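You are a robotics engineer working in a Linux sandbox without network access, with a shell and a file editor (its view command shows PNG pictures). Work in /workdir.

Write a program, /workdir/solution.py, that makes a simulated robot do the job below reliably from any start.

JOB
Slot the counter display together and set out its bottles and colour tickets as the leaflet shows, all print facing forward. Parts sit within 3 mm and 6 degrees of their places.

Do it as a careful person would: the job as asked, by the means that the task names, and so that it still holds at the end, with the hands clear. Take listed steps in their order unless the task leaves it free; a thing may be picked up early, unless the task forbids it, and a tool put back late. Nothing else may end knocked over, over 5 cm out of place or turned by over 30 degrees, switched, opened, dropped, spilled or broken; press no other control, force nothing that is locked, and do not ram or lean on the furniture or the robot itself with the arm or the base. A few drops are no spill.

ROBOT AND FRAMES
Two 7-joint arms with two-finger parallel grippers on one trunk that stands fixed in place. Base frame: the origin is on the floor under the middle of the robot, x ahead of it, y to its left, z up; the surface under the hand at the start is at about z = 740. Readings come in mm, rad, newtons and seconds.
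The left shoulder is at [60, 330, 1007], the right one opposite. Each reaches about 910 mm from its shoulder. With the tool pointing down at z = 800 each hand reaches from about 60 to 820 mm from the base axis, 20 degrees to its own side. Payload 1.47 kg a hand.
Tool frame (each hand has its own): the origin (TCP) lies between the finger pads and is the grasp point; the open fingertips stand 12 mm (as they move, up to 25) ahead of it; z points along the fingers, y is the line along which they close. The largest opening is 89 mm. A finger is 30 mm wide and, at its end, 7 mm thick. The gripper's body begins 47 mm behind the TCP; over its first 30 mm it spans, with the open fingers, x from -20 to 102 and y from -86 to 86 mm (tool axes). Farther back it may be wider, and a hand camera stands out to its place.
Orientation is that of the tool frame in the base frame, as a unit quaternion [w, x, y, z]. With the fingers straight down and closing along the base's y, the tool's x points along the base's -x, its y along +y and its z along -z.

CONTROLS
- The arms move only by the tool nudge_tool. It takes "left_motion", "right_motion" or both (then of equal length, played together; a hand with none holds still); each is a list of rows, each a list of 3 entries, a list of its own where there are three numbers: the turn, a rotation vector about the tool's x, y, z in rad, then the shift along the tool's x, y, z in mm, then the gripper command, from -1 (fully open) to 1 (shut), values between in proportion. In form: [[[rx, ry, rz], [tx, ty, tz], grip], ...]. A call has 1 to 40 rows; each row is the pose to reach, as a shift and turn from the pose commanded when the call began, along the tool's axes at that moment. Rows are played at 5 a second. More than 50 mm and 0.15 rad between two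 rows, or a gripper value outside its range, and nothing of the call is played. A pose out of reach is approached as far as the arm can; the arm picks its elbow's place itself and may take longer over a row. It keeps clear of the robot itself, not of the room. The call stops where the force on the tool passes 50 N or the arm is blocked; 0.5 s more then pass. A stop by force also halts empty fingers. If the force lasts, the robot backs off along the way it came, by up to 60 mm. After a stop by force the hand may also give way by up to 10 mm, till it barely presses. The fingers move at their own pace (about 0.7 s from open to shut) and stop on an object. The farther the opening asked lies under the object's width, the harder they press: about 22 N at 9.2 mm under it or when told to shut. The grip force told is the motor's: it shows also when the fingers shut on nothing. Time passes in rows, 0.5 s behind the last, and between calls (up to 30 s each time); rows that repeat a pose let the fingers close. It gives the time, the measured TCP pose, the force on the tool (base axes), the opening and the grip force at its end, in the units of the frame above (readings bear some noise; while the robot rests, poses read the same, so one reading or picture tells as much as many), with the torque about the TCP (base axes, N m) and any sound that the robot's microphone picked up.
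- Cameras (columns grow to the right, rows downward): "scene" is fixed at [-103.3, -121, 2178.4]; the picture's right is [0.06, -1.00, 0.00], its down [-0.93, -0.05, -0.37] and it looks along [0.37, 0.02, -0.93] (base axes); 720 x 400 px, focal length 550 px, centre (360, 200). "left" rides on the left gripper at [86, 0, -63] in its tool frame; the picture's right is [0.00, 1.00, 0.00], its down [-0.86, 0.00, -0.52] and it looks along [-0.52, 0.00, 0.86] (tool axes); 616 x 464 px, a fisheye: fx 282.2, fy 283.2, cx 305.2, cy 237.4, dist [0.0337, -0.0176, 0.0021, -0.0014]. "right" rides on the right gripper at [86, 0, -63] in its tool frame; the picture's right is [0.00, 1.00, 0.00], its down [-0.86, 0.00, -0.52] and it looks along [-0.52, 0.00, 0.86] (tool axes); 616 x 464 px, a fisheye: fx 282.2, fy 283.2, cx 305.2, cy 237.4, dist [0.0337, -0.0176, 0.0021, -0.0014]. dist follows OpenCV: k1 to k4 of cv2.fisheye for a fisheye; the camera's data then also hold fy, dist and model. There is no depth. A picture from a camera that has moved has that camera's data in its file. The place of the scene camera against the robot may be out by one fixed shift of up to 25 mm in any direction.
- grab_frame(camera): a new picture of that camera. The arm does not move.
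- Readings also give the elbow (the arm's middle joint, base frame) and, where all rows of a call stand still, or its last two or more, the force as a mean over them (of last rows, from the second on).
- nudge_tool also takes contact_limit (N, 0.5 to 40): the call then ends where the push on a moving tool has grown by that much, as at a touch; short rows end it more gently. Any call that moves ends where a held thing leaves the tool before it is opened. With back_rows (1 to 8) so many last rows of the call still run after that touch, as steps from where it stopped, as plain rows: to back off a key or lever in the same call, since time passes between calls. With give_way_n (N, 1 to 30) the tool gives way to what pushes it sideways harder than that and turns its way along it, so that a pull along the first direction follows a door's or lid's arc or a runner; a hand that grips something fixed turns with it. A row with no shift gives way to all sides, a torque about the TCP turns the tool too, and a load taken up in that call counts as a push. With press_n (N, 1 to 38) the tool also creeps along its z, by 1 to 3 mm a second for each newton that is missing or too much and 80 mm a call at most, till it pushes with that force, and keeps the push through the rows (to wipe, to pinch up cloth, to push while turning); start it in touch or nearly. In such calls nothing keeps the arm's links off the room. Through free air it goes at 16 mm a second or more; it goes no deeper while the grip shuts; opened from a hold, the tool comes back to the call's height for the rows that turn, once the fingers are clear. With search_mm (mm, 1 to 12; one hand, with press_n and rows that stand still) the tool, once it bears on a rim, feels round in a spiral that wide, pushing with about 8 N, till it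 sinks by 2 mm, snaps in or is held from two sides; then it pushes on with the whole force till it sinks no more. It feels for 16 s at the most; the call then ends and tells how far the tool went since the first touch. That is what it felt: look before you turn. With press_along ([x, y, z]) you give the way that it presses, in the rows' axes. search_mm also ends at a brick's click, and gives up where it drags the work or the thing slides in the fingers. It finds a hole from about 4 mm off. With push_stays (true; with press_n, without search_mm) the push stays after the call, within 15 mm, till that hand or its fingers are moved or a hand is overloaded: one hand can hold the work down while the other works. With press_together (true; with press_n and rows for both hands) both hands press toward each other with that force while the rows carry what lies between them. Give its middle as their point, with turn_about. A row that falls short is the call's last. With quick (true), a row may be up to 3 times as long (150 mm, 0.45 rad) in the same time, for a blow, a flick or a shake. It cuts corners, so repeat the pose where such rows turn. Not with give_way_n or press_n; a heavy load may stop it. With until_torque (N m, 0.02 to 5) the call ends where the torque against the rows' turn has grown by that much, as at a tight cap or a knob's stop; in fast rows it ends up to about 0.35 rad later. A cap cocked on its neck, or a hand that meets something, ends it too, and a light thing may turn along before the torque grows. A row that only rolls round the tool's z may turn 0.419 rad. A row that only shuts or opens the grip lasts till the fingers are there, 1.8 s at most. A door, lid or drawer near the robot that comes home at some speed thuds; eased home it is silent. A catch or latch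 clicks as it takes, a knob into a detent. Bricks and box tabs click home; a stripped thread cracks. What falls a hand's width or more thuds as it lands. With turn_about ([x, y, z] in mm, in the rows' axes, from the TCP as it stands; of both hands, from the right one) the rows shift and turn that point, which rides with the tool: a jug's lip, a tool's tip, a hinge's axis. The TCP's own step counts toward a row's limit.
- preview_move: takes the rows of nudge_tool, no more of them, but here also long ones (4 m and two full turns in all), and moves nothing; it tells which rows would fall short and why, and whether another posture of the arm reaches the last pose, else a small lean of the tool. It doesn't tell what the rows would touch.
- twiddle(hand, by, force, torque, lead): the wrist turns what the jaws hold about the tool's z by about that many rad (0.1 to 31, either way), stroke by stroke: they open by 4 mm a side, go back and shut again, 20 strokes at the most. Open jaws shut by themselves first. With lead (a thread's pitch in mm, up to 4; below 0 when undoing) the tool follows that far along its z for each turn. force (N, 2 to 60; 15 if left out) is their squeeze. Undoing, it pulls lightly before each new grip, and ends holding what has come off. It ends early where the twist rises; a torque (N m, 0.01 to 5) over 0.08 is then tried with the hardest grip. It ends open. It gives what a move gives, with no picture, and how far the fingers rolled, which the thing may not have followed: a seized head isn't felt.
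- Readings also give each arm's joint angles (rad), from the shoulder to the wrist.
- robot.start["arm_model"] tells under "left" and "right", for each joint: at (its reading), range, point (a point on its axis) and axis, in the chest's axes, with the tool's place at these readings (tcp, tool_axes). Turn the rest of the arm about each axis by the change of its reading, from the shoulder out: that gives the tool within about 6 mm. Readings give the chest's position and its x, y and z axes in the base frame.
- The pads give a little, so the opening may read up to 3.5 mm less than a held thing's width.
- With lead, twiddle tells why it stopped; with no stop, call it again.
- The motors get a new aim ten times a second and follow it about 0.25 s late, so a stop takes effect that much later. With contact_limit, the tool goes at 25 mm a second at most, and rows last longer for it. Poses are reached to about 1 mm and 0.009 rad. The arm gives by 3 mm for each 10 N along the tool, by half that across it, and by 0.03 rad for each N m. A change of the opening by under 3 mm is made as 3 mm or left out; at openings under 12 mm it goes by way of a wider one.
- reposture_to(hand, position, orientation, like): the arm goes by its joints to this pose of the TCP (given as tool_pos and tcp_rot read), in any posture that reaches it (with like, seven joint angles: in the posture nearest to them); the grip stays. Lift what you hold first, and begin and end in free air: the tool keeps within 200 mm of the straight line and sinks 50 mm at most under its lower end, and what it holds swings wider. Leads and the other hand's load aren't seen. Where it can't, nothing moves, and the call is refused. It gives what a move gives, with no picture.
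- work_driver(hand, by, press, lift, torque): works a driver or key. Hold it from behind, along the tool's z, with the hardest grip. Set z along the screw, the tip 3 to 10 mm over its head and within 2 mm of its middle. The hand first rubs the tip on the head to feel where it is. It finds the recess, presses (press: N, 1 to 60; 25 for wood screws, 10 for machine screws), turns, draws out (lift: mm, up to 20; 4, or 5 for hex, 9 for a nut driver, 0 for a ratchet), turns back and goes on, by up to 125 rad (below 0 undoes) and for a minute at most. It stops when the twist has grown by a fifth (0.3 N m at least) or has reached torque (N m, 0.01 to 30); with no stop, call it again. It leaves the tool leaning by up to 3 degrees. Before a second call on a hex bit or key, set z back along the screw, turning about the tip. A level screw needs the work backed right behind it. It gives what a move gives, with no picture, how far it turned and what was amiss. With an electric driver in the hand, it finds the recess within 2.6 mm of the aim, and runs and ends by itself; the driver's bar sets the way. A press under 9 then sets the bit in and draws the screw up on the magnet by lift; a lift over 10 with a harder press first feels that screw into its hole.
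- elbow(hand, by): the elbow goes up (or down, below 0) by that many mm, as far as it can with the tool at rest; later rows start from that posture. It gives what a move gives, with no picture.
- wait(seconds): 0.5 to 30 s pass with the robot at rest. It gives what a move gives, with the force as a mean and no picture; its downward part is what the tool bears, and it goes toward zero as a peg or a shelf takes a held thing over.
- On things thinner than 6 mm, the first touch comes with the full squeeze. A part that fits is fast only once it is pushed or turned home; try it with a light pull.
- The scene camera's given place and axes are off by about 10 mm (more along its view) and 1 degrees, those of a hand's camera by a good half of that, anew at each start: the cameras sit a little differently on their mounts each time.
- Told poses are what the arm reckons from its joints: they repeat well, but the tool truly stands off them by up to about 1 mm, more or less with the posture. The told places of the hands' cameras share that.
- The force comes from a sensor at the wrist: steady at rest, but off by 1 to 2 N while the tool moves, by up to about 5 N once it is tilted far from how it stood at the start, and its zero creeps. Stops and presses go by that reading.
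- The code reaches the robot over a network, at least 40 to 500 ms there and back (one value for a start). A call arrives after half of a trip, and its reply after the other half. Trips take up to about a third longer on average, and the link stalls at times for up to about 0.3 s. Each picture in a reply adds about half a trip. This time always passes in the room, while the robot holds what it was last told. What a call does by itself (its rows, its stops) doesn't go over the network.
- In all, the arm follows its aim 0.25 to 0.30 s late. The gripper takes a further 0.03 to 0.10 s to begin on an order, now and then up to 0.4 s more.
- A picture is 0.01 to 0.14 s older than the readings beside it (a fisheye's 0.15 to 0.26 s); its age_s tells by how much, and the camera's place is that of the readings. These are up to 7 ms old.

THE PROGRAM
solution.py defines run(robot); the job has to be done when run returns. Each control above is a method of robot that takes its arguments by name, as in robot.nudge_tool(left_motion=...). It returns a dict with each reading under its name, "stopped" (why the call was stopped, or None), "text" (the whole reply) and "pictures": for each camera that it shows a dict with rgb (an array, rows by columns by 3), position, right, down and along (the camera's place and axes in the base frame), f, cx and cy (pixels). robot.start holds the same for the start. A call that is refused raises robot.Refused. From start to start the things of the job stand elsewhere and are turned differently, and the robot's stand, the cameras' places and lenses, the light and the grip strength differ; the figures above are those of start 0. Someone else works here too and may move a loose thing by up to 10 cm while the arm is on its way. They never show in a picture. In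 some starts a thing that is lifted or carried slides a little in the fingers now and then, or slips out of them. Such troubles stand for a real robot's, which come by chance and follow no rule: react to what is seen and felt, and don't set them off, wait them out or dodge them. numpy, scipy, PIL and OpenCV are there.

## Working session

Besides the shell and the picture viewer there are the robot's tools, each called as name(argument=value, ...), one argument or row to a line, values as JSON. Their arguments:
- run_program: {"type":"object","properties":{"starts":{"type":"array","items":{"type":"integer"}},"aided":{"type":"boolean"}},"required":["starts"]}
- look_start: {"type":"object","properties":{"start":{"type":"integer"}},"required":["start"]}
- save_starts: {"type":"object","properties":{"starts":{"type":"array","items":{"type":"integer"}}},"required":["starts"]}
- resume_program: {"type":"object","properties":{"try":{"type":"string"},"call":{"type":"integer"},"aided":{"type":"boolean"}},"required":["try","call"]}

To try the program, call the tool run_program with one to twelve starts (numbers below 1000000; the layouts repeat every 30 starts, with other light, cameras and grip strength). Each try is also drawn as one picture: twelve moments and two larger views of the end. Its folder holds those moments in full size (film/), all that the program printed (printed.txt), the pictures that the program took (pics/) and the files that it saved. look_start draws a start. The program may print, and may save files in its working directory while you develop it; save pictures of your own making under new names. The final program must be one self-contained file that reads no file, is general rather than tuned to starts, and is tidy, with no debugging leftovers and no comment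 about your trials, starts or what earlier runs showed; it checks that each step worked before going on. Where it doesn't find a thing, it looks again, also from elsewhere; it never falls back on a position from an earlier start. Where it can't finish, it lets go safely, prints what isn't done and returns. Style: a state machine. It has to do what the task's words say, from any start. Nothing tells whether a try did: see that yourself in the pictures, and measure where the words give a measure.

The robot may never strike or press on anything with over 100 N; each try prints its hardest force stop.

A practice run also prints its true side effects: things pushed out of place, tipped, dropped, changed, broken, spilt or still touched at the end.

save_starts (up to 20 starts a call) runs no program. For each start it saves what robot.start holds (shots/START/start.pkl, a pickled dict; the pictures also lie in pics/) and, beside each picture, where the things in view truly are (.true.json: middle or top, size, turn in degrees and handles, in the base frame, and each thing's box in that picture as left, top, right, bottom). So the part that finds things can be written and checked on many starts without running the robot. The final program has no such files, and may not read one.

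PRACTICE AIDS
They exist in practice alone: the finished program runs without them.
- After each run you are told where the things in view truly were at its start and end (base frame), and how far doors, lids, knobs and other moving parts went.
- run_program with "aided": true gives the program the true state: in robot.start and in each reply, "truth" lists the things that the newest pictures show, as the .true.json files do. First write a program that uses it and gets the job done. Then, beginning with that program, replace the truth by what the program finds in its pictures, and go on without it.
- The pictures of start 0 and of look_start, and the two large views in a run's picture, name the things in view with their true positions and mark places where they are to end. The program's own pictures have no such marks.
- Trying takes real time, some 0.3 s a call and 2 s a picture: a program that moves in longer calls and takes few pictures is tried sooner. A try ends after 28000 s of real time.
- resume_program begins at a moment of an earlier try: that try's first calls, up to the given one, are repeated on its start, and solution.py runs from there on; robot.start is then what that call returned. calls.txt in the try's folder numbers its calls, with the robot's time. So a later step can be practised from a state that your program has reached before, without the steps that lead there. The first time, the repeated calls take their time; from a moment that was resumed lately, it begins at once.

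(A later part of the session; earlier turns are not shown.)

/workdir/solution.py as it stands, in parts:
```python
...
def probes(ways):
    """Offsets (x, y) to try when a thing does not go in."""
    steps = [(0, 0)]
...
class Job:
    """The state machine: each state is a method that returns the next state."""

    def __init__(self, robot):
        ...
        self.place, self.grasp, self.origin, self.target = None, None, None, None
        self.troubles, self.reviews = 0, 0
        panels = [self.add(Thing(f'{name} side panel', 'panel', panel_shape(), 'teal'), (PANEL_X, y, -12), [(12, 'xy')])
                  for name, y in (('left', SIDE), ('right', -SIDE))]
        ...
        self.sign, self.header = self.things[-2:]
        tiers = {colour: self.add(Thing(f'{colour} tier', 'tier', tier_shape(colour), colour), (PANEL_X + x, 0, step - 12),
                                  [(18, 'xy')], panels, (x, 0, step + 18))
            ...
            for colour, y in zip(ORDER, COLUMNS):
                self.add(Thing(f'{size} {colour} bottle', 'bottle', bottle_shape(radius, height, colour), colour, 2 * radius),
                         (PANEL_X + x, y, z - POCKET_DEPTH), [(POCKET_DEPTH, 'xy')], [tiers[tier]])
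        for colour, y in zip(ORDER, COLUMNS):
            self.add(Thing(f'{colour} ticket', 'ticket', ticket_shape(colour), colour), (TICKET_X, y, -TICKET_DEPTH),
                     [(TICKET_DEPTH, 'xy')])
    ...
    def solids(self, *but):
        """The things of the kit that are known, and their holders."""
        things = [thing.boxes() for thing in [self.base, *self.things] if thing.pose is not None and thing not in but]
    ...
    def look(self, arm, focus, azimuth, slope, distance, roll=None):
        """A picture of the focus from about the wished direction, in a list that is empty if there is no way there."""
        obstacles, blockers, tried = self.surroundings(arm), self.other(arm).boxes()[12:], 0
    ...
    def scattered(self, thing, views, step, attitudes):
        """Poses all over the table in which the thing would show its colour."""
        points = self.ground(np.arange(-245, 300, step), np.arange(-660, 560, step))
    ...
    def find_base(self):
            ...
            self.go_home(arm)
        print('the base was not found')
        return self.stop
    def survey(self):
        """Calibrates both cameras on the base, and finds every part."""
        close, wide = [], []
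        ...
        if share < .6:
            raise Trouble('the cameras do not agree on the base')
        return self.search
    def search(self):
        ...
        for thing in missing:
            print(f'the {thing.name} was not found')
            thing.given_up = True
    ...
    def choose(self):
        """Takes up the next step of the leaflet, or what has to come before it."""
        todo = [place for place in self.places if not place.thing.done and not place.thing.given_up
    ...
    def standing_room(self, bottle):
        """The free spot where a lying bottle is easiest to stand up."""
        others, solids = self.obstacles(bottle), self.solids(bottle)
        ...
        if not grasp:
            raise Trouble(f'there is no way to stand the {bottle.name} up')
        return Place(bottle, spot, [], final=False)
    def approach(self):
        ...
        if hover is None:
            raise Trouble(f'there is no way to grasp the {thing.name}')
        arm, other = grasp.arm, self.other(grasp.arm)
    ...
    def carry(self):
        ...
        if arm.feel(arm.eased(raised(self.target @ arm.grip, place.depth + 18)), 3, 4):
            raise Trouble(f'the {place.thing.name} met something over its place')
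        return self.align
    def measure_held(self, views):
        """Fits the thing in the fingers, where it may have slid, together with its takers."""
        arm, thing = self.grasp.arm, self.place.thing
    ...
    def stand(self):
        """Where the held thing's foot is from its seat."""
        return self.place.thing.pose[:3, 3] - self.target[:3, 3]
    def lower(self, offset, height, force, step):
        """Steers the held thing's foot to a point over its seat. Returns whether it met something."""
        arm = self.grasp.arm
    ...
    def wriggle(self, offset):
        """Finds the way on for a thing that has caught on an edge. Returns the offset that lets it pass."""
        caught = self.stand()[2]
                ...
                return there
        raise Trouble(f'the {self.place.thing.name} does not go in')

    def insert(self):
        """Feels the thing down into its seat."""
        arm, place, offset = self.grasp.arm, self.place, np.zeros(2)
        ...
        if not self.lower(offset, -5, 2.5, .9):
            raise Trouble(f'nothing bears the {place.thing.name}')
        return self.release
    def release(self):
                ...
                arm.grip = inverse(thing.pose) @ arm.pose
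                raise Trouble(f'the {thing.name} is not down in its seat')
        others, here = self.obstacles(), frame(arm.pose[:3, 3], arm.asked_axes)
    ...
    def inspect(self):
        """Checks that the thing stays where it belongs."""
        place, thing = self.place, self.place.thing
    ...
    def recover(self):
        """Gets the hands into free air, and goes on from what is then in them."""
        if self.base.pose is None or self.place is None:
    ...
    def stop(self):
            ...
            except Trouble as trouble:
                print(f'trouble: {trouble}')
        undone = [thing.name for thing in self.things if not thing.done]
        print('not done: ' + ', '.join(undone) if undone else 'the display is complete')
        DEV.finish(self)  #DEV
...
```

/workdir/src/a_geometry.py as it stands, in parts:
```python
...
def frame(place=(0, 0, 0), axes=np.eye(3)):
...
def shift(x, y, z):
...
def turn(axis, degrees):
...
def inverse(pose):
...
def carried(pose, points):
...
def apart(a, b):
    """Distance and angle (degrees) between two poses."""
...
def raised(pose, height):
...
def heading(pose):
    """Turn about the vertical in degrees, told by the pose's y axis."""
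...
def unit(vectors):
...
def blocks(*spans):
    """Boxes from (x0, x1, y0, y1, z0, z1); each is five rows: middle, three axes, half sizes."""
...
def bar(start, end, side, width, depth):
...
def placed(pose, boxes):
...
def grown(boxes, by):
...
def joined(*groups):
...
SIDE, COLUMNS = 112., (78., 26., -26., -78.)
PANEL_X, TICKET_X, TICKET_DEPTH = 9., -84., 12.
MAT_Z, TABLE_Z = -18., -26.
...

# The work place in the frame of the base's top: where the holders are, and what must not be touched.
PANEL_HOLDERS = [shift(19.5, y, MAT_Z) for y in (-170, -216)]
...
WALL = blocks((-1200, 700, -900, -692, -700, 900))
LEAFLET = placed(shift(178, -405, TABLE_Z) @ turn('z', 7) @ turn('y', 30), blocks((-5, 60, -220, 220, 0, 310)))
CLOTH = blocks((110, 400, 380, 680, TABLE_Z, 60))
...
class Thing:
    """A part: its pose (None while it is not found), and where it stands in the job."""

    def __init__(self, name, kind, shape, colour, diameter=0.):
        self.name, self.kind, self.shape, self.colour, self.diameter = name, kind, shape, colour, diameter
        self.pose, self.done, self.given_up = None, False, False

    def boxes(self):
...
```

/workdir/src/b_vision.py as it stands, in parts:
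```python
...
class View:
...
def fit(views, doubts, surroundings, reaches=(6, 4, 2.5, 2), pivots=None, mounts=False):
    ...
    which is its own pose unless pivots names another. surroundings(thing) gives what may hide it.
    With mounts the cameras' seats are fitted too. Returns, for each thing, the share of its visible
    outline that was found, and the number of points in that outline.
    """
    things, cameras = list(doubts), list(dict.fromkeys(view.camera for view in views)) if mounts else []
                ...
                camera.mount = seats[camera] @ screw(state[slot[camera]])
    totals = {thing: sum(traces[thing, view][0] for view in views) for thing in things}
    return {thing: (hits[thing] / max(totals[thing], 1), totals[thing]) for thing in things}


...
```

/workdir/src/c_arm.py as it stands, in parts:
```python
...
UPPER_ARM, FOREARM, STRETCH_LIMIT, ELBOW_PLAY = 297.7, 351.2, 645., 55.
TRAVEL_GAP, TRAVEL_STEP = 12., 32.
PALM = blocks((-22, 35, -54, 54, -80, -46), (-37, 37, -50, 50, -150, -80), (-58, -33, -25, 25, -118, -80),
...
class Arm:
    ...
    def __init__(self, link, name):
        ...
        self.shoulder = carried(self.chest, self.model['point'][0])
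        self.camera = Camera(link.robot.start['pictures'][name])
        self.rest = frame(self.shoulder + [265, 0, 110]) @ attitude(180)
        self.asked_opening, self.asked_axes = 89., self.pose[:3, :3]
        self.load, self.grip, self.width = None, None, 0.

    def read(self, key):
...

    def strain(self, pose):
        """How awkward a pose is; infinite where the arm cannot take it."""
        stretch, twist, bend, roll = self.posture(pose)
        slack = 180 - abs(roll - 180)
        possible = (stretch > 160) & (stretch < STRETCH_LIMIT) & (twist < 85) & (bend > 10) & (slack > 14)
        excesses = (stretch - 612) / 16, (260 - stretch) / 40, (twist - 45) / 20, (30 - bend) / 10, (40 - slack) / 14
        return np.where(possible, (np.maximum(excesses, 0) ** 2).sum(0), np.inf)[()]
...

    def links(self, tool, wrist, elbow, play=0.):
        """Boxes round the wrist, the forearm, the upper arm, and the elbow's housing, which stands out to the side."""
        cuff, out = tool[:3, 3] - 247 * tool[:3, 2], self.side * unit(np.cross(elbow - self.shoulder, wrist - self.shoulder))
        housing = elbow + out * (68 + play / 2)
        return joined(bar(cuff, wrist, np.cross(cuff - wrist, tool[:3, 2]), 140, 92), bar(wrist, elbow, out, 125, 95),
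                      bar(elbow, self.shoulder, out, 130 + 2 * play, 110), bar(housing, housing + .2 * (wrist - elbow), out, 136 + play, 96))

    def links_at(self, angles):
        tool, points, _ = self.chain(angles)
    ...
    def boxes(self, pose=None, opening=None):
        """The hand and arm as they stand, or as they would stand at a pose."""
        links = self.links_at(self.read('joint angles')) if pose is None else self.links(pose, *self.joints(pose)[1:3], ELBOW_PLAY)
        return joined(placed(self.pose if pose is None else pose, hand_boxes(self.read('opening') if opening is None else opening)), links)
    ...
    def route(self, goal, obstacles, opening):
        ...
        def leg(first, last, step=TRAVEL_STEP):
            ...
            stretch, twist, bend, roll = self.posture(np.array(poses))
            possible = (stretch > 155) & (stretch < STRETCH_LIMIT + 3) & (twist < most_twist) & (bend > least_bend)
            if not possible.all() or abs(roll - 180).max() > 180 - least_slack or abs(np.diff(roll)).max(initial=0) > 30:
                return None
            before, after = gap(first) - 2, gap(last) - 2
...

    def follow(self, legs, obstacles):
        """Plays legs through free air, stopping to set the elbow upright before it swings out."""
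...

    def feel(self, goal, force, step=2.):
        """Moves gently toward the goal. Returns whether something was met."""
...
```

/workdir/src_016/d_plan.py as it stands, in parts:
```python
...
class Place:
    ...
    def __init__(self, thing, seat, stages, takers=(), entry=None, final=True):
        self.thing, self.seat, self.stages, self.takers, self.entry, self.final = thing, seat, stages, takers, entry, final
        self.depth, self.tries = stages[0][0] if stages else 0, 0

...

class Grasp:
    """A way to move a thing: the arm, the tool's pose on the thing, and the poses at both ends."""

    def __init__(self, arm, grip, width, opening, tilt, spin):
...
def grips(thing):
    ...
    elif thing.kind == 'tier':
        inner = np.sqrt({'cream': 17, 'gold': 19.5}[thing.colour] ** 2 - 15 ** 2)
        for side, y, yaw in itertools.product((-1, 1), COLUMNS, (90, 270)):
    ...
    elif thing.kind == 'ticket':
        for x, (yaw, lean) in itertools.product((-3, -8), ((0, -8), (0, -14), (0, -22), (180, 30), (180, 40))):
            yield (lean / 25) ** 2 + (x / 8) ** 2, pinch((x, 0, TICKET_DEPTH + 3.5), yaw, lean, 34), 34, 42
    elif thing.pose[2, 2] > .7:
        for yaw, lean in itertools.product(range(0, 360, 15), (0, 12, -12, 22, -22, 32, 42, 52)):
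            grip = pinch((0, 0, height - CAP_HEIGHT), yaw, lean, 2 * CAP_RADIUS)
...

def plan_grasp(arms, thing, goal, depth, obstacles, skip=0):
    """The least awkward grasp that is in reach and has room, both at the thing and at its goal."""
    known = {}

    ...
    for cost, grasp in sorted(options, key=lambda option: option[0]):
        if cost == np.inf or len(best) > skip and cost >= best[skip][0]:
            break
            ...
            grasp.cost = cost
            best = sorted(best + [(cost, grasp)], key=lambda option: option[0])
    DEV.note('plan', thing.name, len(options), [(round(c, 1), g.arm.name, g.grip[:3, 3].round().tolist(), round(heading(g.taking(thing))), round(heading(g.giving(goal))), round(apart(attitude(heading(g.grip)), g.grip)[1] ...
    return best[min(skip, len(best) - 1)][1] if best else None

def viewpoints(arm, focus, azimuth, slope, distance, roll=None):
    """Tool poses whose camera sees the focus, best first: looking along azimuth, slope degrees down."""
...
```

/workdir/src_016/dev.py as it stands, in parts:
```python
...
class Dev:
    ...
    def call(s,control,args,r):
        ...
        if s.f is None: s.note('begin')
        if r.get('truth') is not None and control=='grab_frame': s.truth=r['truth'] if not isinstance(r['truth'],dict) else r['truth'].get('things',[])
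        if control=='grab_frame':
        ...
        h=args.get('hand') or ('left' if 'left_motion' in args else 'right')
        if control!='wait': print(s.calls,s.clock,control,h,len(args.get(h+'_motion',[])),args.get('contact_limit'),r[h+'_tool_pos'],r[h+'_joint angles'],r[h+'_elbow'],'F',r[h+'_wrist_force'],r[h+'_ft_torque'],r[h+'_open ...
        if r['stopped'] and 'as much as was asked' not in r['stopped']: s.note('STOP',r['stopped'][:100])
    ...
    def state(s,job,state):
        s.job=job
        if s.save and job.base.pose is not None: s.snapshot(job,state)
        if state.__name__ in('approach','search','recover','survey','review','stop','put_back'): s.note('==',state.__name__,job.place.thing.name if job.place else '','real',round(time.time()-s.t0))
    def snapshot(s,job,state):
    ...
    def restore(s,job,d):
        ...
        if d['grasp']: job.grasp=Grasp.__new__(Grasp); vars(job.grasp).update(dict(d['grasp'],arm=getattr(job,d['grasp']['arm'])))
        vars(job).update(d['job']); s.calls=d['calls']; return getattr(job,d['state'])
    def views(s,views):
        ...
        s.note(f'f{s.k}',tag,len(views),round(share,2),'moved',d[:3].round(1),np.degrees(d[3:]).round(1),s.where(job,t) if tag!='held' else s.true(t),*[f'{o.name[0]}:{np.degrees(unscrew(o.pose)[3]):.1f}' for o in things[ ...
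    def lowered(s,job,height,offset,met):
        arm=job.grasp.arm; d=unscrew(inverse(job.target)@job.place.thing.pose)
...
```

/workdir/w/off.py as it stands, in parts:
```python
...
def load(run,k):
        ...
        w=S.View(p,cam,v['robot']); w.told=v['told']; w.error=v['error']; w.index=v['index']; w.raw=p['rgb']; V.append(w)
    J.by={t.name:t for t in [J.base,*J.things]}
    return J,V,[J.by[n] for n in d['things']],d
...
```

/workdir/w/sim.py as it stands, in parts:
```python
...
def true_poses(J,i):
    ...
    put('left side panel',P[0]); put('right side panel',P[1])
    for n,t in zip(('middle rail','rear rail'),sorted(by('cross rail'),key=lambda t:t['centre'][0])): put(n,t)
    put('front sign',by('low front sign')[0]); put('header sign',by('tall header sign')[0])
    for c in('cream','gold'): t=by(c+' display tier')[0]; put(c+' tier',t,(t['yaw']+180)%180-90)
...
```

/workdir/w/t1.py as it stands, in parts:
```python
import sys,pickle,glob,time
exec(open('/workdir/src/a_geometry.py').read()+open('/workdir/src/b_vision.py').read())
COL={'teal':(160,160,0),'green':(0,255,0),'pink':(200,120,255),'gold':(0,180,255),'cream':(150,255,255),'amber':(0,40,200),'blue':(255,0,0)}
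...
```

View /workdir/w/a.png

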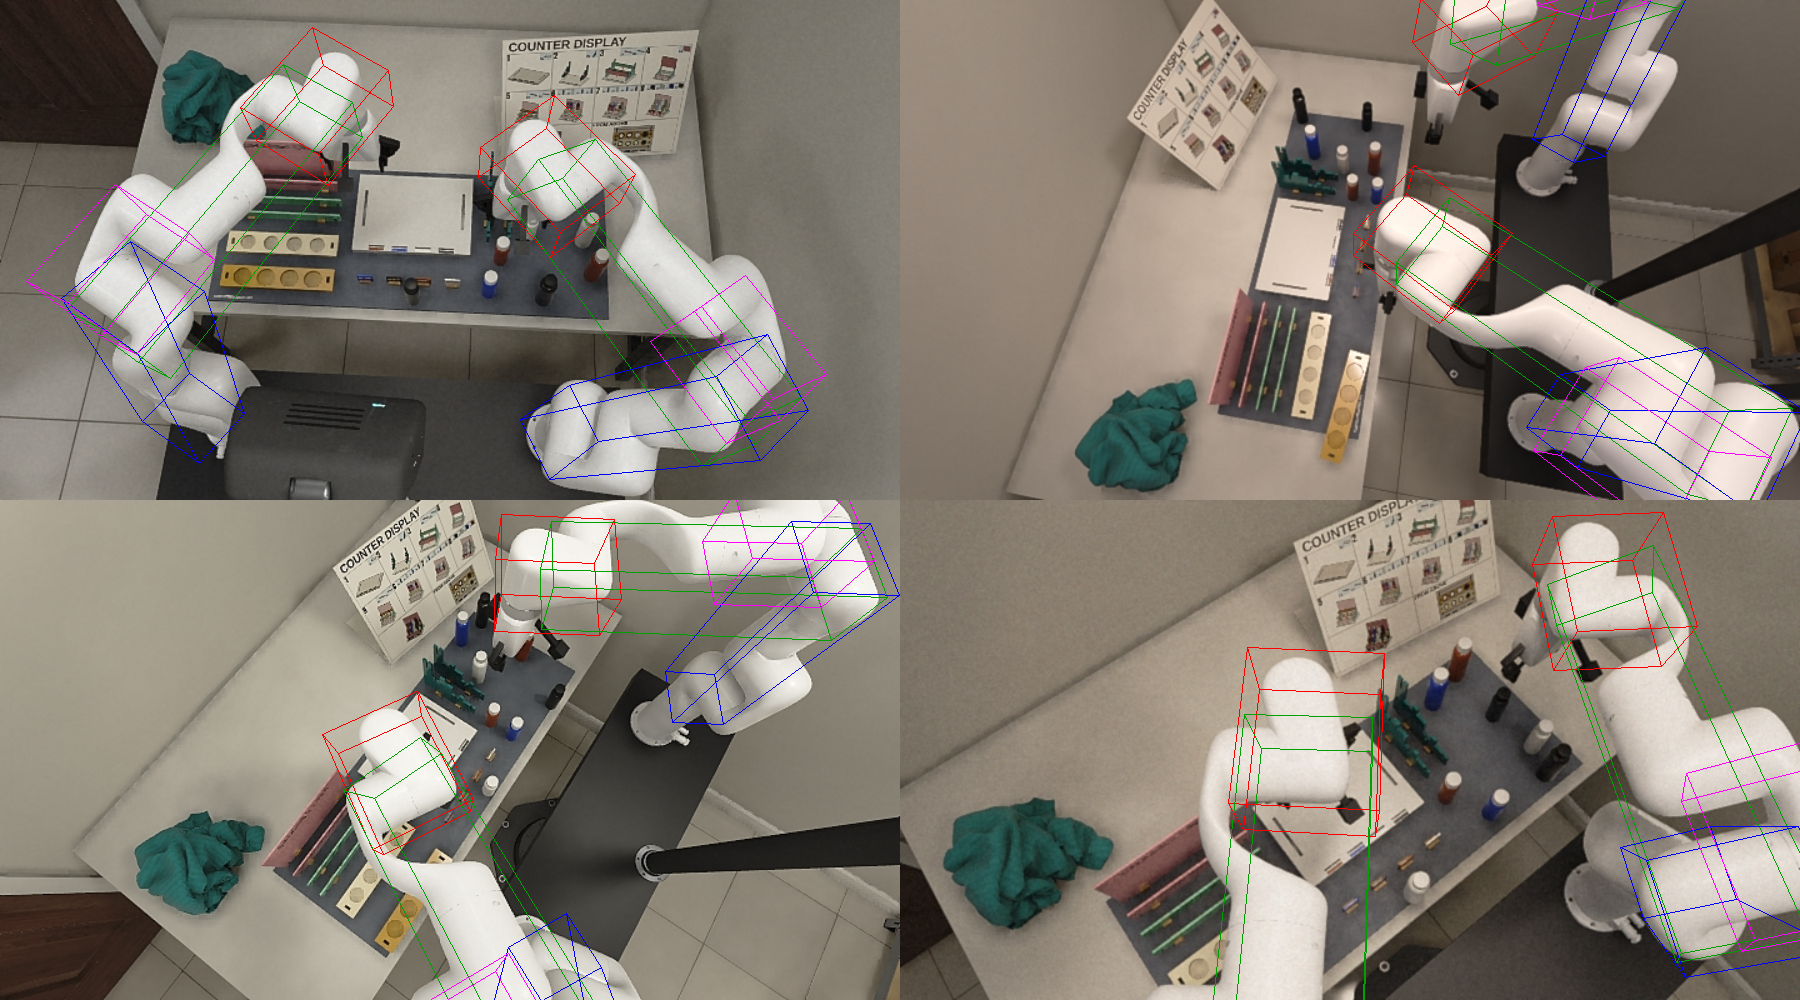

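```bash
cd /workdir; python - <<'E'
p='/workdir/src/c_arm.py'; s=open(p).read()
def rep(a,b,n=1):
    global s
    assert s.count(a)>=1,a
    s=s.replace(a,b)
a=s.index("    def links(self"); b=s.index("    def links_at")
s=s[:a]+'''    def links(self, tool, wrist, elbow, play=0.):
        """Boxes round the wrist, the forearm, the upper arm, and the elbow's housing, which stands out to the side."""
        cuff, out = tool[:3, 3] - 247 * tool[:3, 2], self.side * unit(np.cross(elbow - self.shoulder, wrist - self.shoulder))
        hinge, housing = self.side * unit(np.cross(tool[:3, 2], cuff - wrist)), elbow + out * (68 + play / 2)
        return joined(bar(cuff, wrist, hinge, 140, 92), bar(wrist + 24 * hinge, elbow + 24 * hinge, hinge, 156, 95),
                      bar(elbow, self.shoulder, out, 130 + 2 * play, 110), bar(housing, housing + .2 * (wrist - elbow), out, 136 + play, 96))

'''+s[b:]
rep("self.links(pose, *self.joints(pose)[1:3], ELBOW_PLAY)","self.links(pose, *self.joints(pose)[1:3], ELBOW_PLAY / 2)")
rep("TRAVEL_GAP, TRAVEL_STEP = 12., 32.","TRAVEL_GAP, TRAVEL_STEP, SAG = 12., 32., 24.")
rep("        self.load, self.grip, self.width = None, None, 0.\n","        self.load, self.grip, self.width, self.sag, self.snags = None, None, 0., 0., []\n")
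rep('''    def strain(self, pose):
''','''    def off_limits(self, pose):
        """Whether the hand would be too near the trunk, or where it has lately been stopped."""
        place = pose[..., :3, 3]
        near = np.minimum(place[..., 0] - 200, place[..., 0] - 247 * pose[..., 0, 2] - 130) < 0
        return near | (np.linalg.norm(place[..., None, :] - np.reshape(self.snags, (-1, 3)), axis=-1) < 20).any(-1)

    def strain(self, pose):
''')
rep("& (bend > 10) & (slack > 14)\n","& (bend > 10) & (slack > 14) & ~self.off_limits(pose)\n")
rep("""& (twist < most_twist) & (bend > least_bend)
""","""& (twist < most_twist) & (bend > least_bend)
            possible[1:] &= ~self.off_limits(np.array(poses))[1:]
""")
a=s.index("    def follow(self"); b=s.index("    def feel(self")
s=s[:a]+'''    def playable(self, poses, obstacles):
        """How many of the poses the arm can pass before its elbow swings out too far, or toward an obstacle."""
        angles = np.array(self.read('joint angles'))
        most, least = max(.85, self.swing(angles) + .2), min(15, clearance(self.links_at(angles)[1:], obstacles) - 1)
        for count, pose in enumerate(poses):
            angles = self.nearer(self.nearer(angles, pose), pose)
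            if self.swing(angles) > most or clearance(self.links_at(angles)[1:], obstacles) < least:
                return count
        return len(poses)

    def follow(self, legs, obstacles):
        """Plays legs through free air, stopping to set the elbow upright where it would swing out."""
        for poses in legs:
            while poses:
                count = self.playable(poses, obstacles)
                if count < len(poses) and self.swing(np.array(self.read('joint angles'))) > (.5 if count else .2):
                    if self.gap(self.pose, obstacles, some=slice(-3)) > 20:
                        self.straighten(frame(self.pose[:3, 3], self.asked_axes))
                        count = self.playable(poses, obstacles)
                stopped = self.play(poses[:max(count, 1)])
                if stopped:
                    reached = np.argmin([apart(pose, self.pose)[0] for pose in poses])
                    self.snags.append(poses[min(reached + 1, len(poses) - 1)][:3, 3])
                    raise Trouble(f'the {self.name} arm did not get through: {stopped}')
                poses = poses[max(count, 1):]

'''+s[b:]
open(p,'w').write(s)

p='/workdir/src/b_vision.py'; s=open(p).read()
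rep('''    With mounts the cameras' seats are fitted too. Returns, for each thing, the share of its visible
    outline that was found, and the number of points in that outline.
''','''    With mounts the cameras' seats are fitted too. Returns, for each thing, how many points of its
    outline were found, and how many should be visible.
''')
rep('''    totals = {thing: sum(traces[thing, view][0] for view in views) for thing in things}
    return {thing: (hits[thing] / max(totals[thing], 1), totals[thing]) for thing in things}
''','''    return {thing: (hits[thing], sum(traces[thing, view][0] for view in views)) for thing in things}


def share_of(hits, count):
    """The share of an outline that was found, marked down where little of it shows."""
    return hits / (count + 8)
''')
open(p,'w').write(s)

p='/workdir/src/a_geometry.py'; s=open(p).read()
rep('''        self.pose, self.done, self.given_up = None, False, False
''','''        self.pose, self.last_place, self.done, self.given_up, self.vouched = None, None, False, False, False

    def lose(self):
        self.pose, self.last_place, self.done = None, self.middle(), False

    def lies(self):
        return self.pose[2, 2] < .7
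''')
rep('''    """A part: its pose (None while it is not found), and where it stands in the job."""
''','''    """A part: its pose (None while it is not found), and where it stands in the job.

    A part is vouched for when it has been missed, and then found again in the same place.
    """
''')
rep("# The work place in the frame of the base's top: where the holders are, and what must not be touched.","# The work place, from the base's top as it is first found: where the holders are, and what must not be touched.")
open(p,'w').write(s)

p='/workdir/src/d_plan.py'; s=open(p).read()
rep("inner = np.sqrt({'cream': 17, 'gold': 19.5}[thing.colour] ** 2 - 15 ** 2)","inner = np.sqrt(POCKET_RADIUS[thing.colour] ** 2 - 15 ** 2)")
rep("    elif thing.pose[2, 2] > .7:\n","    elif not thing.lies():\n")
rep("((0, -8), (0, -14), (0, -22), (180, 30), (180, 40))):\n            yield (lean / 25) ** 2 + (x / 8) ** 2, pinch((x, 0, TICKET_DEPTH + 3.5)","((0, -8), (0, -14), (0, -22), (180, 30), (180, 40))):\n            yield (lean / 25) ** 2 + (x / 8) ** 2, pinch((x, 0, TICKET_DEPTH + 3)")
rep('''def plan_grasp(arms, thing, goal, depth, obstacles, skip=0):
    """The least awkward grasp that is in reach and has room, both at the thing and at its goal."""
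''','''def plan_grasps(arms, thing, goal, depth, obstacles, count):
    """The least awkward grasps that are in reach and have room, both at the thing and at its goal."""
''')
rep("if cost == np.inf or len(best) > skip and cost >= best[skip][0]:","if cost == np.inf or len(best) >= count and cost >= best[count - 1].cost:")
rep("best = sorted(best + [(cost, grasp)], key=lambda option: option[0])","best = sorted(best + [grasp], key=lambda grasp: grasp.cost)")
a=s.index("    DEV.note('plan'"); b=s.index("def viewpoints")
s=s[:a]+"    return best[:count]\n\n\n"+s[b:]
open(p,'w').write(s)
E
cat > src/e_job.py <<'E'


# ---------------------------------------------------------------- the job

# How far off a thing may be before it is fitted: shifts and turns in its own frame.
FIXED = np.array([.01, .01, .01, 1e-5, 1e-5, 1e-5])
FIRM = np.array([.8, .8, .8, .01, .01, .01])
LOOSE = np.array([4, 4, 4, .04, .04, .04])
RESTING = {'panel': (4, 1.5, .7, .04, .004, .01), 'strip': (1, 4, .7, .003, .04, .006),
           'tier': (5, 5, 1, .01, .005, .04), 'bottle': (5, 5, 1, .006, .006, .001),
           'ticket': (.6, 4, .6, .01, .06, .03), 'lying': (1, 5, 5, .1, .02, .001)}
SEATED = {'panel': (.5, .4, .4, .025, .002, .005), 'tier': (.6, 1.5, .6, .003, .01, .004)}
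SLIDING = np.array([3, .5, 4, .006, .05, .005])
MOST_TRIES, MOST_TROUBLES, SEAT_PLAY = 9, 60, 1.7


def probes(ways):
    """Offsets (x, y) to try when a thing does not go in."""
    steps = [(0, 0)]
    for size in (1, 2, 3.2) if ways == 'x' else (.7, 1.4, 2.1):
        steps += [(s * size, 0) for s in (1, -1) if 'x' in ways] + [(0, s * size) for s in (1, -1) if 'y' in ways]
        steps += [(s * size * .8, t * size * .8) for s in (1, -1) for t in (1, -1) if ways == 'xy' and size < 1]
    return np.array(steps)


class Job:
    """The state machine: each state is a method that returns the next state."""

    def __init__(self, robot):
        self.link = Link(robot)
        self.left, self.right = self.arms = Arm(self.link, 'left'), Arm(self.link, 'right')
        self.base, self.room = Thing('base', 'base', base_shape(), 'white'), None
        self.things, self.places = [], []
        self.place, self.grasp, self.origin, self.target = None, None, None, None
        self.troubles, self.reviews = 0, 0
        panels = [self.add(Thing(f'{name} side panel', 'panel', panel_shape(), 'teal'), (PANEL_X, y, -12), [(12, 'xy')])
                  for name, y in (('left', SIDE), ('right', -SIDE))]
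        for name, height, colour, x, top, notch in (
                ('middle rail', 32, 'green', -20.5, 46, 30), ('rear rail', 32, 'green', 39.5, 82, 66),
                ('front sign', 44, 'pink', -70, 46, 30), ('header sign', 160, 'pink', 66.5, 142, 111.8)):
            self.add(Thing(name, 'strip', strip_shape(height, colour), colour), (PANEL_X + x, 0, notch - 28),
                     [(top - notch + 16, 'y'), (top - notch, 'x')], panels, (x, 0, top))
        self.sign, self.header = self.things[-2:]
        tiers = {colour: self.add(Thing(f'{colour} tier', 'tier', tier_shape(colour), colour), (PANEL_X + x, 0, step - 12),
                                  [(18, 'xy')], panels, (x, 0, step + 18))
                 for colour, x, step in (('cream', -37.5, 46), ('gold', 22.5, 82))}
        for size, radius, height, tier, x, z in (('tall', 18.5, 127, 'gold', 22.5, 82), ('small', 16, 104, 'cream', -37.5, 46)):
            for colour, y in zip(ORDER, COLUMNS):
                self.add(Thing(f'{size} {colour} bottle', 'bottle', bottle_shape(radius, height, colour), colour, 2 * radius),
                         (PANEL_X + x, y, z - POCKET_DEPTH), [(POCKET_DEPTH, 'xy')], [tiers[tier]])
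        for colour, y in zip(ORDER, COLUMNS):
            self.add(Thing(f'{colour} ticket', 'ticket', ticket_shape(colour), colour), (TICKET_X, y, -TICKET_DEPTH),
                     [(TICKET_DEPTH, 'x')])

    def add(self, thing, seat, *more):
        self.things.append(thing)
        self.places.append(Place(thing, shift(*seat), *more))
        return thing

    def run(self, state):
        while state:
            DEV.state(self, state)  #DEV
            try:
                state = state()
            except Trouble as trouble:
                DEV.note('TROUBLE', trouble)  #DEV
                self.troubles += 1
                state = self.recover if self.troubles < MOST_TROUBLES else self.stop

    # ---- the room

    def other(self, arm):
        return self.right if arm is self.left else self.left

    def place_of(self, thing):
        return self.places[self.things.index(thing)]

    def missing(self):
        """What has to be looked for; pale things come last, since glare makes others look like them."""
        things = [thing for thing in self.things if thing.pose is None and not thing.given_up]
        return sorted(things, key=lambda thing: thing.colour in ('white', 'cream'))

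    def solids(self, *but):
        """The things of the kit that are known, and their holders."""
        things = [thing.boxes() for thing in [self.base, *self.things] if thing.pose is not None and thing not in but]
        return joined(*things, placed(self.room, HOLDERS))

    def obstacles(self, *but):
        """What a hand must keep clear of; where a missing thing may be counts as filled."""
        if self.room is None:
            return blocks((150, 1200, -900, 900, 700, 1010), (-900, 1200, -900, -520, 0, 1600))
        room, missing = [MAT, TABLE, WALL, LEAFLET, CLOTH], self.missing()
        if any(thing.kind in ('bottle', 'panel') for thing in missing):
            room.append(blocks((-247, 450, -678, 680, TABLE_Z, 125)))
        if self.header in missing:
            room.append(blocks((-40, 130, 140, 440, TABLE_Z, 145)))
        return joined(self.solids(*but, *[arm.load for arm in self.arms]), placed(self.room, joined(*room)))

    def body(self, arm):
        return joined(arm.boxes(), *([arm.load.boxes()] if arm.load else []))

    def surroundings(self, arm, margin=20):
        return joined(self.obstacles(), grown(self.body(self.other(arm)), margin))

    def travel(self, arm, goal, opening=None):
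        """Takes a hand to a pose, sending the other one home if it is in the way. Returns whether there was a way."""
        if arm.go(goal, self.surroundings(arm), opening):
            return True
        self.go_home(self.other(arm))
        return arm.go(goal, self.surroundings(arm, 10), opening)

    def go_home(self, arm):
        """Takes an empty hand to its rest, if there is a way."""
        if not arm.load and apart(arm.pose, arm.rest)[0] > 10:
            arm.go(arm.rest, self.surroundings(arm, 5))

    # ---- looking

    def snap(self, *arms):
        self.link.call('wait', seconds=.5)
        robot = joined(*[arm.boxes() for arm in self.arms])
        views = [View(self.link.call('grab_frame', camera=arm.name)['pictures'][arm.name], arm.camera, robot) for arm in arms]
        DEV.views(views)  #DEV
        return views

    def look(self, arm, focus, azimuth, slope, distance, roll=None, screens=joined()):
        """A picture of the focus from about the wished direction, in a list that is empty if there is no way there."""
        obstacles, screens, tried = self.surroundings(arm), joined(screens, self.other(arm).boxes()[12:]), 0
        for pose in viewpoints(arm, focus, azimuth, slope, distance, roll)[:600]:
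            if not hidden(carried(pose, CAMERA_PLACE), np.array([focus]), screens)[0] and arm.gap(pose, obstacles) >= 22:
                if arm.go(pose, obstacles):
                    return self.snap(arm)
                tried += 1
                if tried > 5:
                    break
        return []

    def tour(self, arm, sights):
        """Pictures of points of the work place, each given with its direction and distance."""
        self.go_home(self.other(arm))
        return [view for point, *how in sights for view in self.look(arm, carried(self.room, point), *how)]

    def ground(self, xs, ys):
        """Points of a grid over the work place, each on whatever is there to lie on."""
        points = lattice(np.eye(4), xs, ys)[:, :3, 3] + [0, 0, TABLE_Z]
        for boxes, height in ((MAT, MAT_Z), (self.base.shape.boxes, 0)):
            points[inside(points * [1, 1, 0] + boxes[0, 0] * [0, 0, 1], boxes), 2] = height
        return points[carried(inverse(LEAFLET_FOOT), points)[:, 0] < np.where(points[:, 1] < -185, -10, np.inf)]

    def scattered(self, thing, views, step, attitudes):
        """Poses all over the table in which the thing would show its colour."""
        points = self.ground(np.arange(-245, 300, step), np.arange(-670, 560, step))
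        middle = carried(attitudes[0], thing.shape.middle)
        points = points[tinted(views, thing.colour, carried(self.room, points + [0, 0, middle[2]]))]
        poses = np.tile(np.array(attitudes)[:, None], (1, len(points), 1, 1))
        poses[..., :3, 3] += points
        return self.room @ poses.reshape(-1, 4, 4)

    def guesses(self, thing, views):
        """Yields sets of poses that the thing may have, with their coarseness."""
        if thing.kind == 'bottle':
            yield self.scattered(thing, views, 4, [np.eye(4)]), 3.5
            lying = shift(0, 0, thing.diameter / 2) @ turn('y', 90) @ shift(0, 0, -thing.shape.height / 2)
            yield self.scattered(thing, views, 6, [turn('z', yaw) @ lying for yaw in range(0, 360, 12)]), 5
        elif thing.kind == 'tier':
            yield self.scattered(thing, views, 7, [turn('z', yaw) for yaw in range(-90, 90, 4)]), 6
        else:
            holders, xs, ys, attitudes = {
                'panel': (PANEL_HOLDERS, around(30, 3), [0], [turn('x', lean) for lean in (-4, -2, 0, 2, 4)]),
                'strip': (STRIP_HOLDERS, [0], around(36, 3), [turn('y', lean) for lean in (-5, -3, -1.5, 0, 1.5, 3, 5)]),
                'ticket': (TICKET_HOLDERS, [0], around(8, 2), [turn('y', lean) for lean in (-6, 0, 6)])}[thing.kind]
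            taken = [other.pose[:3, 3] for other in self.things if other.pose is not None and other.kind == thing.kind]
            for holder in (self.room @ holder for holder in holders):
                if not any((abs(carried(inverse(holder), foot)) < (max(xs) + 8, max(ys) + 8, 8)).all() for foot in taken):
                    yield lattice(holder, xs, ys, attitudes), 2
        place = self.place_of(thing)
        if place.tries and all(taker.done for taker in place.takers):
            yield np.array([raised(place.goal(self.base), height) for height in range(0, round(place.depth) + 4, 2)]), 2

    def best_fit(self, thing, views, options, anchors=None):
        """Fits the thing from each option (seed, doubt, pivot), and leaves it at the best; the first is favoured.

        Returns the share of its outline that was found.
        """
        results, start = [], {other: other.pose for other in anchors or {}}
        for seed, doubt, pivot in options:
            for other, pose in {**start, thing: seed}.items():
                other.pose = pose
            doubts = {**(anchors or {}), thing: np.array(doubt)}
            hits, count = fit(views, doubts, self.solids, pivots={thing: pivot})[thing]
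            score = hits - .4 * count - (5 + .03 * count) * bool(results)
            results.append((score, share_of(hits, count), {other: other.pose for other in doubts}))
        _, share, poses = max(results, key=lambda result: result[0], default=(0, 0, {}))
        for other, pose in poses.items():
            other.pose = pose
        return share

    def confirm(self, thing, views):
        """Measures again a thing that should be about where it was. Returns the share of its outline found."""
        doubt = np.array(RESTING['lying' if thing.lies() else thing.kind], float)
        if abs(carried(inverse(self.room), thing.pose[:3, 3])[2] - MAT_Z) > 10 and thing.kind != 'bottle':
            doubt = np.maximum(doubt, FIRM)
        share = self.best_fit(thing, views, [(thing.pose, doubt, thing.pose)])
        if thing.kind == 'tier' or thing.lies():
            length = np.eye(3)[2 if thing.lies() else 1]
            slides = np.array([thing.pose @ shift(*length * step) for step in around(36, 2)])
            seeds = [thing.pose] + likeliest(views, thing, slides, 2, self.solids(thing), 2)
            share = self.best_fit(thing, views, [(seed, doubt, seed) for seed in seeds])
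        return share

    def locate(self, thing, views, enough):
        """Searches the views for a thing whose place is not known; enough is the share of outline needed."""
        found = [(0, None)]
        for poses, depth in self.guesses(thing, views):
            others = self.solids(thing)
            for seed in likeliest(views, thing, poses, depth, others, 3 if depth > 2 else 1):
                if clearance(placed(seed, thing.shape.core), others) > -5:
                    thing.pose = seed
                    found.append((self.confirm(thing, views), thing.pose))
                    thing.pose = None
            if max(share for share, _ in found) > .68:
                break
        share, pose = max(found, key=lambda result: result[0])
        if share > enough:
            thing.pose = pose
            thing.vouched = thing.last_place is not None and np.linalg.norm(thing.middle() - thing.last_place) < 4
        DEV.found(self, thing, [round(f[0], 2) for f in found[1:]])  #DEV

    def recheck(self, things, views):
        """Marks as missing the things that the views should show where they were last seen, and do not."""
        for thing in things:
            if thing.pose is not None and not thing.vouched:
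                pose = thing.pose
                hits, count = fit(views, {thing: LOOSE / 2}, self.solids, (4, 2.5, 2))[thing]
                thing.pose = pose
                if count > 30 and hits < .25 * count:
                    DEV.note('NOTE gone', thing.name, round(hits), count)  #DEV
                    thing.lose()

    def anchors(self):
        """The base and the things that take the present one, set back into their seats: they tie the views to the display."""
        for taker in self.place.takers:
            seat = self.place_of(taker).goal(self.base)
            off = inverse(seat) @ taker.pose
            taker.pose = seat @ (turn('x', np.degrees(off[2, 1])) if taker.kind == 'panel' else shift(0, off[1, 3], 0))
        return {self.base: FIXED, **{taker: np.array(SEATED[taker.kind]) for taker in self.place.takers}}

    def read_marks(self, views):
        """Gives each colour the column that the base marks with it."""
        marks = carried(self.base.pose, [[(MARK_X, y + along, 0) for along in around(12, 4)] for y in COLUMNS])
        seen = {colour: np.zeros(len(COLUMNS)) for colour in ORDER}
        for view, colour in itertools.product(views, ORDER):
            seen[colour] += (sample(view.match(colour), view.project(marks)) * view.shows(view.project(marks))).mean(1)
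        order = max(itertools.permutations(ORDER), key=lambda order: sum(seen[colour][k] for k, colour in enumerate(order)) + (order == ORDER))
        DEV.note('marks' if order == ORDER else 'NOTE marks', order, {colour: seen[colour].round(1) for colour in ORDER})  #DEV
        for place in self.places:
            if place.thing.kind in ('bottle', 'ticket'):
                place.seat[1, 3] = COLUMNS[order.index(place.thing.colour)]

    # ---- states: getting ready

    def raise_arms(self):
        for arm in self.arms:
            arm.asked_opening = 30
            arm.play(line(arm.pose, raised(arm.pose, max(0, arm.rest[2, 3] - arm.pose[2, 3])), 20))
        for arm in self.arms:
            arm.straighten(arm.rest)
        return self.find_base

    def find_base(self):
        self.room = None
        for arm, x, y in ((self.left, 580, 50), (self.right, 580, 50), (self.left, 480, 150), (self.right, 680, -100)):
            focus = np.array([x, y, 766.])
            views = self.look(arm, focus, arm.bearing(focus), 62, 420)
            poses = lattice(frame(focus), around(220, 10), around(260, 10), [turn('z', yaw) for yaw in around(18, 6)])
            found = [(0, None)]
            for seed in likeliest(views, self.base, poses, 9, joined(), 3) if views else ():
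                self.base.pose = seed
                doubts = {self.base: np.array([15, 15, 6, .004, .004, .08])}
                found.append((share_of(*fit(views, doubts, lambda thing: joined(), (12, 8, 5, 3, 2))[self.base]), self.base.pose))
            share, self.base.pose = max(found, key=lambda result: result[0])
            DEV.note('base', [round(r[0], 2) for r in found[1:]])  #DEV
            if share > .55:
                self.room = self.base.pose
                return self.survey
            self.go_home(arm)
        print('the base was not found')
        return self.stop

    def survey(self):
        """Calibrates both cameras on the base, and finds every part."""
        close, wide = [], []
        for arm, sights in ((self.left, [((-160, 0, 0), -20, 52, 260), ((-60, 290, 0), 0, 52, 320), ((0, 290, 0), -30, 78, 340)]),
                            (self.right, [((-140, -60, 0), 30, 55, 280), ((20, -200, 50), 50, 45, 300),
                                          ((-90, -280, 20), 10, 80, 340), ((-40, -460, 0), -10, 68, 340)])):
            bearing = arm.bearing(self.base.pose[:3, 3])
            close += self.tour(arm, [((0, 0, 0), bearing, slope, distance, 180 - arm.side * roll) for slope, distance, roll in
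                                     ((72, 270, -90), (55, 260, -10), (80, 300, 70), (55, 250, 130))])
            wide += self.tour(arm, sights)
        doubts = {self.base: np.array([8, 8, 5, .002, .002, .02])}
        fit(close + wide, doubts, lambda thing: joined(), (14, 9, 6, 4), mounts=True)
        fit(close + wide, doubts, lambda thing: joined(), (3, 2), mounts=True)
        self.room = self.base.pose
        for thing in self.missing():
            self.locate(thing, wide, .55)
        share = share_of(*fit(close + wide, doubts, self.solids, (2.5, 2), mounts=True)[self.base])
        self.room = self.base.pose
        DEV.calibrated(self, share, close, wide)  #DEV
        if share < .6:
            raise Trouble('the cameras do not agree on the base')
        self.read_marks(close)
        return self.choose

    def search(self):
        """Looks for what is missing: where it was last, and then from further places each time."""
        right = [((-90, -280, 20), 10, 78, 340), ((-60, -520, 0), -20, 75, 300), ((-40, -480, 0), -30, 50, 300)]
        left = [((-90, 280, 0), 0, 75, 340), ((40, 300, 0), -10, 58, 320), ((-120, 40, 0), -30, 62, 300)]
        far = [((200, 250, 0), -10, 60, 300), ((180, 0, 0), -30, 62, 320), ((60, 480, 0), 20, 65, 320)]
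        middle = [((-120, -60, 0), 30, 62, 300), ((150, -150, 0), 20, 65, 320), ((0, 0, 0), 40, 70, 320)]
        rounds, first, views = [(self.right, right), (self.right, middle), (self.left, left), (self.left, far)], self.missing()[0], []
        if first.kind in ('strip', 'tier'):
            rounds = rounds[2:] + rounds[1::-1]
        if first.last_place is not None:
            arm = min(self.arms, key=lambda arm: np.linalg.norm(arm.shoulder - first.last_place))
            point, bearing = carried(inverse(self.room), first.last_place) * [1, 1, 0], arm.bearing(first.last_place)
            rounds.insert(0, (arm, [(point, bearing + 25, 75, 300), (point, bearing - 25, 50, 280)]))
        for (arm, sights), enough in zip(rounds * 2, (.55, .5, .5, .5, .45, .42, .42)):
            if self.missing():
                new = self.tour(arm, sights)
                self.recheck(self.things, new)
                views = views[-3:] * (enough < .5) + new
            for thing in self.missing():
                self.locate(thing, views, enough)
        for thing in self.missing():
            print(f'the {thing.name} was not found')
            thing.given_up = True
        return self.choose

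    # ---- states: one thing

    def choose(self):
        """Takes up the next step of the leaflet, or what has to come before it."""
        if self.missing():
            return self.search
        for place in self.places:
            if place.thing.pose is not None and place.tries and not place.thing.done:
                place.thing.done = place.is_filled(self.base)
        todo = [place for place in self.places if not place.thing.done and not place.thing.given_up
                and all(taker.done for taker in place.takers)]
        if not todo:
            return self.review
        alike = [place for place in todo if place.takers == todo[0].takers and place.thing.kind == 'bottle']
        place = min(alike, key=lambda place: (place.tries // 3, place.thing.lies()), default=todo[0])
        place.tries += 1
        if place.tries > MOST_TRIES:
            place.thing.given_up = True
            return self.choose
        if place.thing is self.sign and self.header.pose is not None and clearance(self.sign.boxes(), self.header.boxes(), 60) < 60:
            self.place = Place(self.header, inverse(self.base.pose) @ self.room @ STRIP_HOLDERS[0], [(10, 'x')], final=False)
        elif place.thing.kind == 'bottle' and place.thing.lies():
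            self.place = self.standing_room(place.thing)
        else:
            self.place = place
        self.variant = (place.tries - 1) // 2
        return self.approach

    def standing_room(self, bottle):
        """The free spot where a lying bottle is easiest to stand up."""
        others, solids = self.obstacles(bottle), self.solids(bottle)
        spots = [self.room @ shift(*point) for point in self.ground(np.arange(-190, 150, 45), np.arange(-400, 401, 45)) if point[2] == MAT_Z]
        spots = [spot for spot in spots if clearance(placed(spot, bottle.shape.boxes), solids, 45) >= 45]
        spots.sort(key=lambda spot: np.linalg.norm(spot[:3, 3] - bottle.middle()))
        plans = [(grasp.cost, spot) for spot in spots[:25] for grasp in plan_grasps(self.arms, bottle, spot, 0, others, 1)]
        if not plans:
            raise Trouble(f'there is no way to stand the {bottle.name} up')
        return Place(bottle, inverse(self.base.pose) @ min(plans, key=lambda plan: plan[0])[1], [], final=False)

    def approach(self):
        """Brings a hand over the thing, and makes sure that it and its neighbours are still there."""
        thing, goal = self.place.thing, self.place.goal(self.base)
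        grasps = plan_grasps(self.arms, thing, goal, self.place.depth, self.obstacles(thing), 6 + 3 * self.variant)
        for grasp in grasps[3 * self.variant:] + grasps[:3 * self.variant]:
            arm, other = grasp.arm, self.other(grasp.arm)
            hover = perch(arm, grasp.taking(thing), 50, self.obstacles(), grasp.opening, 10)
            if hover is not None:
                DEV.plan(self, grasp, goal, grasps)  #DEV
                if min(clearance(arm.boxes(pose), other.boxes(), 70) for pose in (grasp.taking(thing), grasp.giving(goal))) < 70:
                    self.go_home(other)
                if self.travel(arm, hover, grasp.opening):
                    break
        else:
            raise Trouble(f'there is no way to grasp the {thing.name}')
        self.grasp, views, before = grasp, self.snap(arm), thing.pose
        share = self.confirm(thing, views)
        DEV.fitted(self, 'hover', views, [thing], share, before)  #DEV
        if share < .35:
            thing.pose = before
            if not thing.vouched:
                thing.lose()
        self.recheck([other for other in self.things if other is not thing and not other.done and other.pose is not None
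                      and np.linalg.norm(other.middle() - hover[:3, 3]) < 260], views)
        return self.take if not self.missing() and apart(thing.pose, before)[0] < 8 else self.choose

    def take(self):
        thing, grasp, arm = self.place.thing, self.grasp, self.grasp.arm
        pose, thing.vouched = grasp.taking(thing), False
        if arm.feel(arm.eased(raised(pose, 32)), 4, 5) or arm.feel(raised(pose, 12), 3, 4) or arm.feel(pose, 3, 3):
            return self.back_off
        arm.set_fingers(0, pose)
        DEV.note('closed', arm.read('opening'), grasp.width, arm.read('wrist_force'))  #DEV
        if abs(arm.read('opening') - grasp.width + 1) > 3.5:
            return self.back_off
        self.origin, others = thing.pose, self.solids(thing)
        lift = next((height for height in range(14, 70, 6) if clearance(placed(raised(thing.pose, height), thing.shape.boxes), others) > 3), 14)
        arm.load, arm.grip, arm.width = thing, grasp.grip, arm.read('opening')
        if arm.feel(raised(pose, lift), 10, 4) and arm.feel(raised(pose, lift), 18, 2):
            arm.feel(pose, 3, 2)
            arm.load = None
            return self.back_off
        return self.carry

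    def back_off(self):
        """Leaves a thing that could not be taken, to look at it afresh."""
        DEV.note('NOTE back off', self.place.thing.name)  #DEV
        self.grasp.arm.set_fingers(self.grasp.opening)
        self.rise(self.grasp.arm)
        self.place.thing.lose()
        return self.choose

    def rise(self, arm):
        """Feels a hand's way up into free air."""
        arm.sag = 0
        for _ in range(6):
            if arm.gap(arm.pose, self.obstacles()) > 8 or arm.feel(arm.eased(raised(frame(arm.pose[:3, 3], arm.asked_axes), 18)), 10, 4):
                break

    def carry(self):
        """Brings the thing over its place, if possible so high that it may slide in the fingers on the way."""
        arm, place = self.grasp.arm, self.place
        self.target = place.goal(self.base) @ turn('z', self.grasp.spin)
        for arm.sag in (SAG, SAG / 2, 0):
            hover = perch(arm, self.target @ arm.grip, place.depth + 18 + arm.sag, self.obstacles(), None, 9)
            if hover is not None and self.travel(arm, hover):
                return self.align
        raise Trouble(f'there is no way to the place of the {place.thing.name}')

    def measure_held(self, views):
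        """Fits the thing in the fingers, where it may have slid, together with its takers."""
        arm, thing = self.grasp.arm, self.place.thing
        pads = arm.pose @ shift(0, 0, tip_length(arm.width) - 10)
        slides = [shift(0, 0, -drop) @ pads @ shift(x, 0, 0) @ turn('y', angle) @ inverse(pads) @ thing.pose
                  for x in around(12, 4) for drop in range(-8, 37, 4) for angle in around(18, 3)]
        seeds = likeliest(views, thing, np.array(slides), 3, self.solids(thing), 2)
        before = thing.pose  #DEV
        share = self.best_fit(thing, views, [(thing.pose, FIRM, thing.pose)] + [(seed, SLIDING, pads) for seed in seeds], self.anchors())
        DEV.fitted(self, 'held', views, [thing, self.base, *self.place.takers], share, before)  #DEV
        return share

    def align(self):
        """The free hand looks at the thing and its place, from other sides at each try."""
        arm, place, thing, watcher = self.grasp.arm, self.place, self.place.thing, self.other(self.grasp.arm)
        focus, small = carried(self.target, (0, 0, place.depth + 22)), thing.kind in ('bottle', 'ticket')
        azimuths = [(-40,) if small else (-72, -20), (-60, -5), (-85, -35)][(place.tries - 1) % 3]
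        distance = {'panel': 240, 'bottle': 240, 'ticket': 180}.get(thing.kind, 280)
        views = [view for azimuth in azimuths for view in self.look(watcher, focus, azimuth * watcher.side, 36, distance, screens=self.solids(thing))]
        views += self.snap(arm) if thing.kind not in ('panel', 'strip') or not views else []
        if self.measure_held(views) < .35:
            thing.pose = arm.pose @ inverse(arm.grip)
            if place.tries % 3 == 1:
                raise Trouble(f'the {thing.name} is not seen in the fingers')
        arm.grip, arm.sag = inverse(thing.pose) @ arm.pose, 0
        self.target = place.goal(self.base) @ turn('z', self.grasp.spin)
        seated = self.target @ arm.grip
        if place.final and (arm.strain(seated) == np.inf or clearance(arm.boxes(seated), self.obstacles()) < -4):
            return self.put_back
        return self.insert

    def stand(self):
        """Where the held thing's foot is from its seat."""
        return self.place.thing.pose[:3, 3] - self.target[:3, 3]

    def lower(self, offset, height, force, step):
        """Steers the held thing's foot to a point over its seat. Returns whether it met something."""
        arm = self.grasp.arm
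        axes = (self.target @ arm.grip)[:3, :3]
        lever = axes @ arm.asked_axes.T @ (arm.pose - self.place.thing.pose)[:3, 3]
        met = arm.feel(frame(self.target[:3, 3] + [*offset, height] + lever, axes), force, step)
        DEV.lowered(self, height, offset, met)  #DEV
        return met

    def wriggle(self, offset):
        """Finds the way on for a thing that has caught on an edge. Returns the offset that lets it pass."""
        caught = self.stand()[2]
        ways = min(self.place.stages, key=lambda stage: abs(stage[0] - caught))[1]
        for probe in probes(ways):
            there = offset + probe
            if probe.any() and ways == 'x':
                self.lower(self.stand()[:2], caught - .7, 6, 1)
                self.lower(there, caught - .7, 4, .4)
                there = np.array([self.stand()[0], offset[1]])
            elif probe.any():
                self.lower(self.stand()[:2], caught + 1.8, 5, 2)
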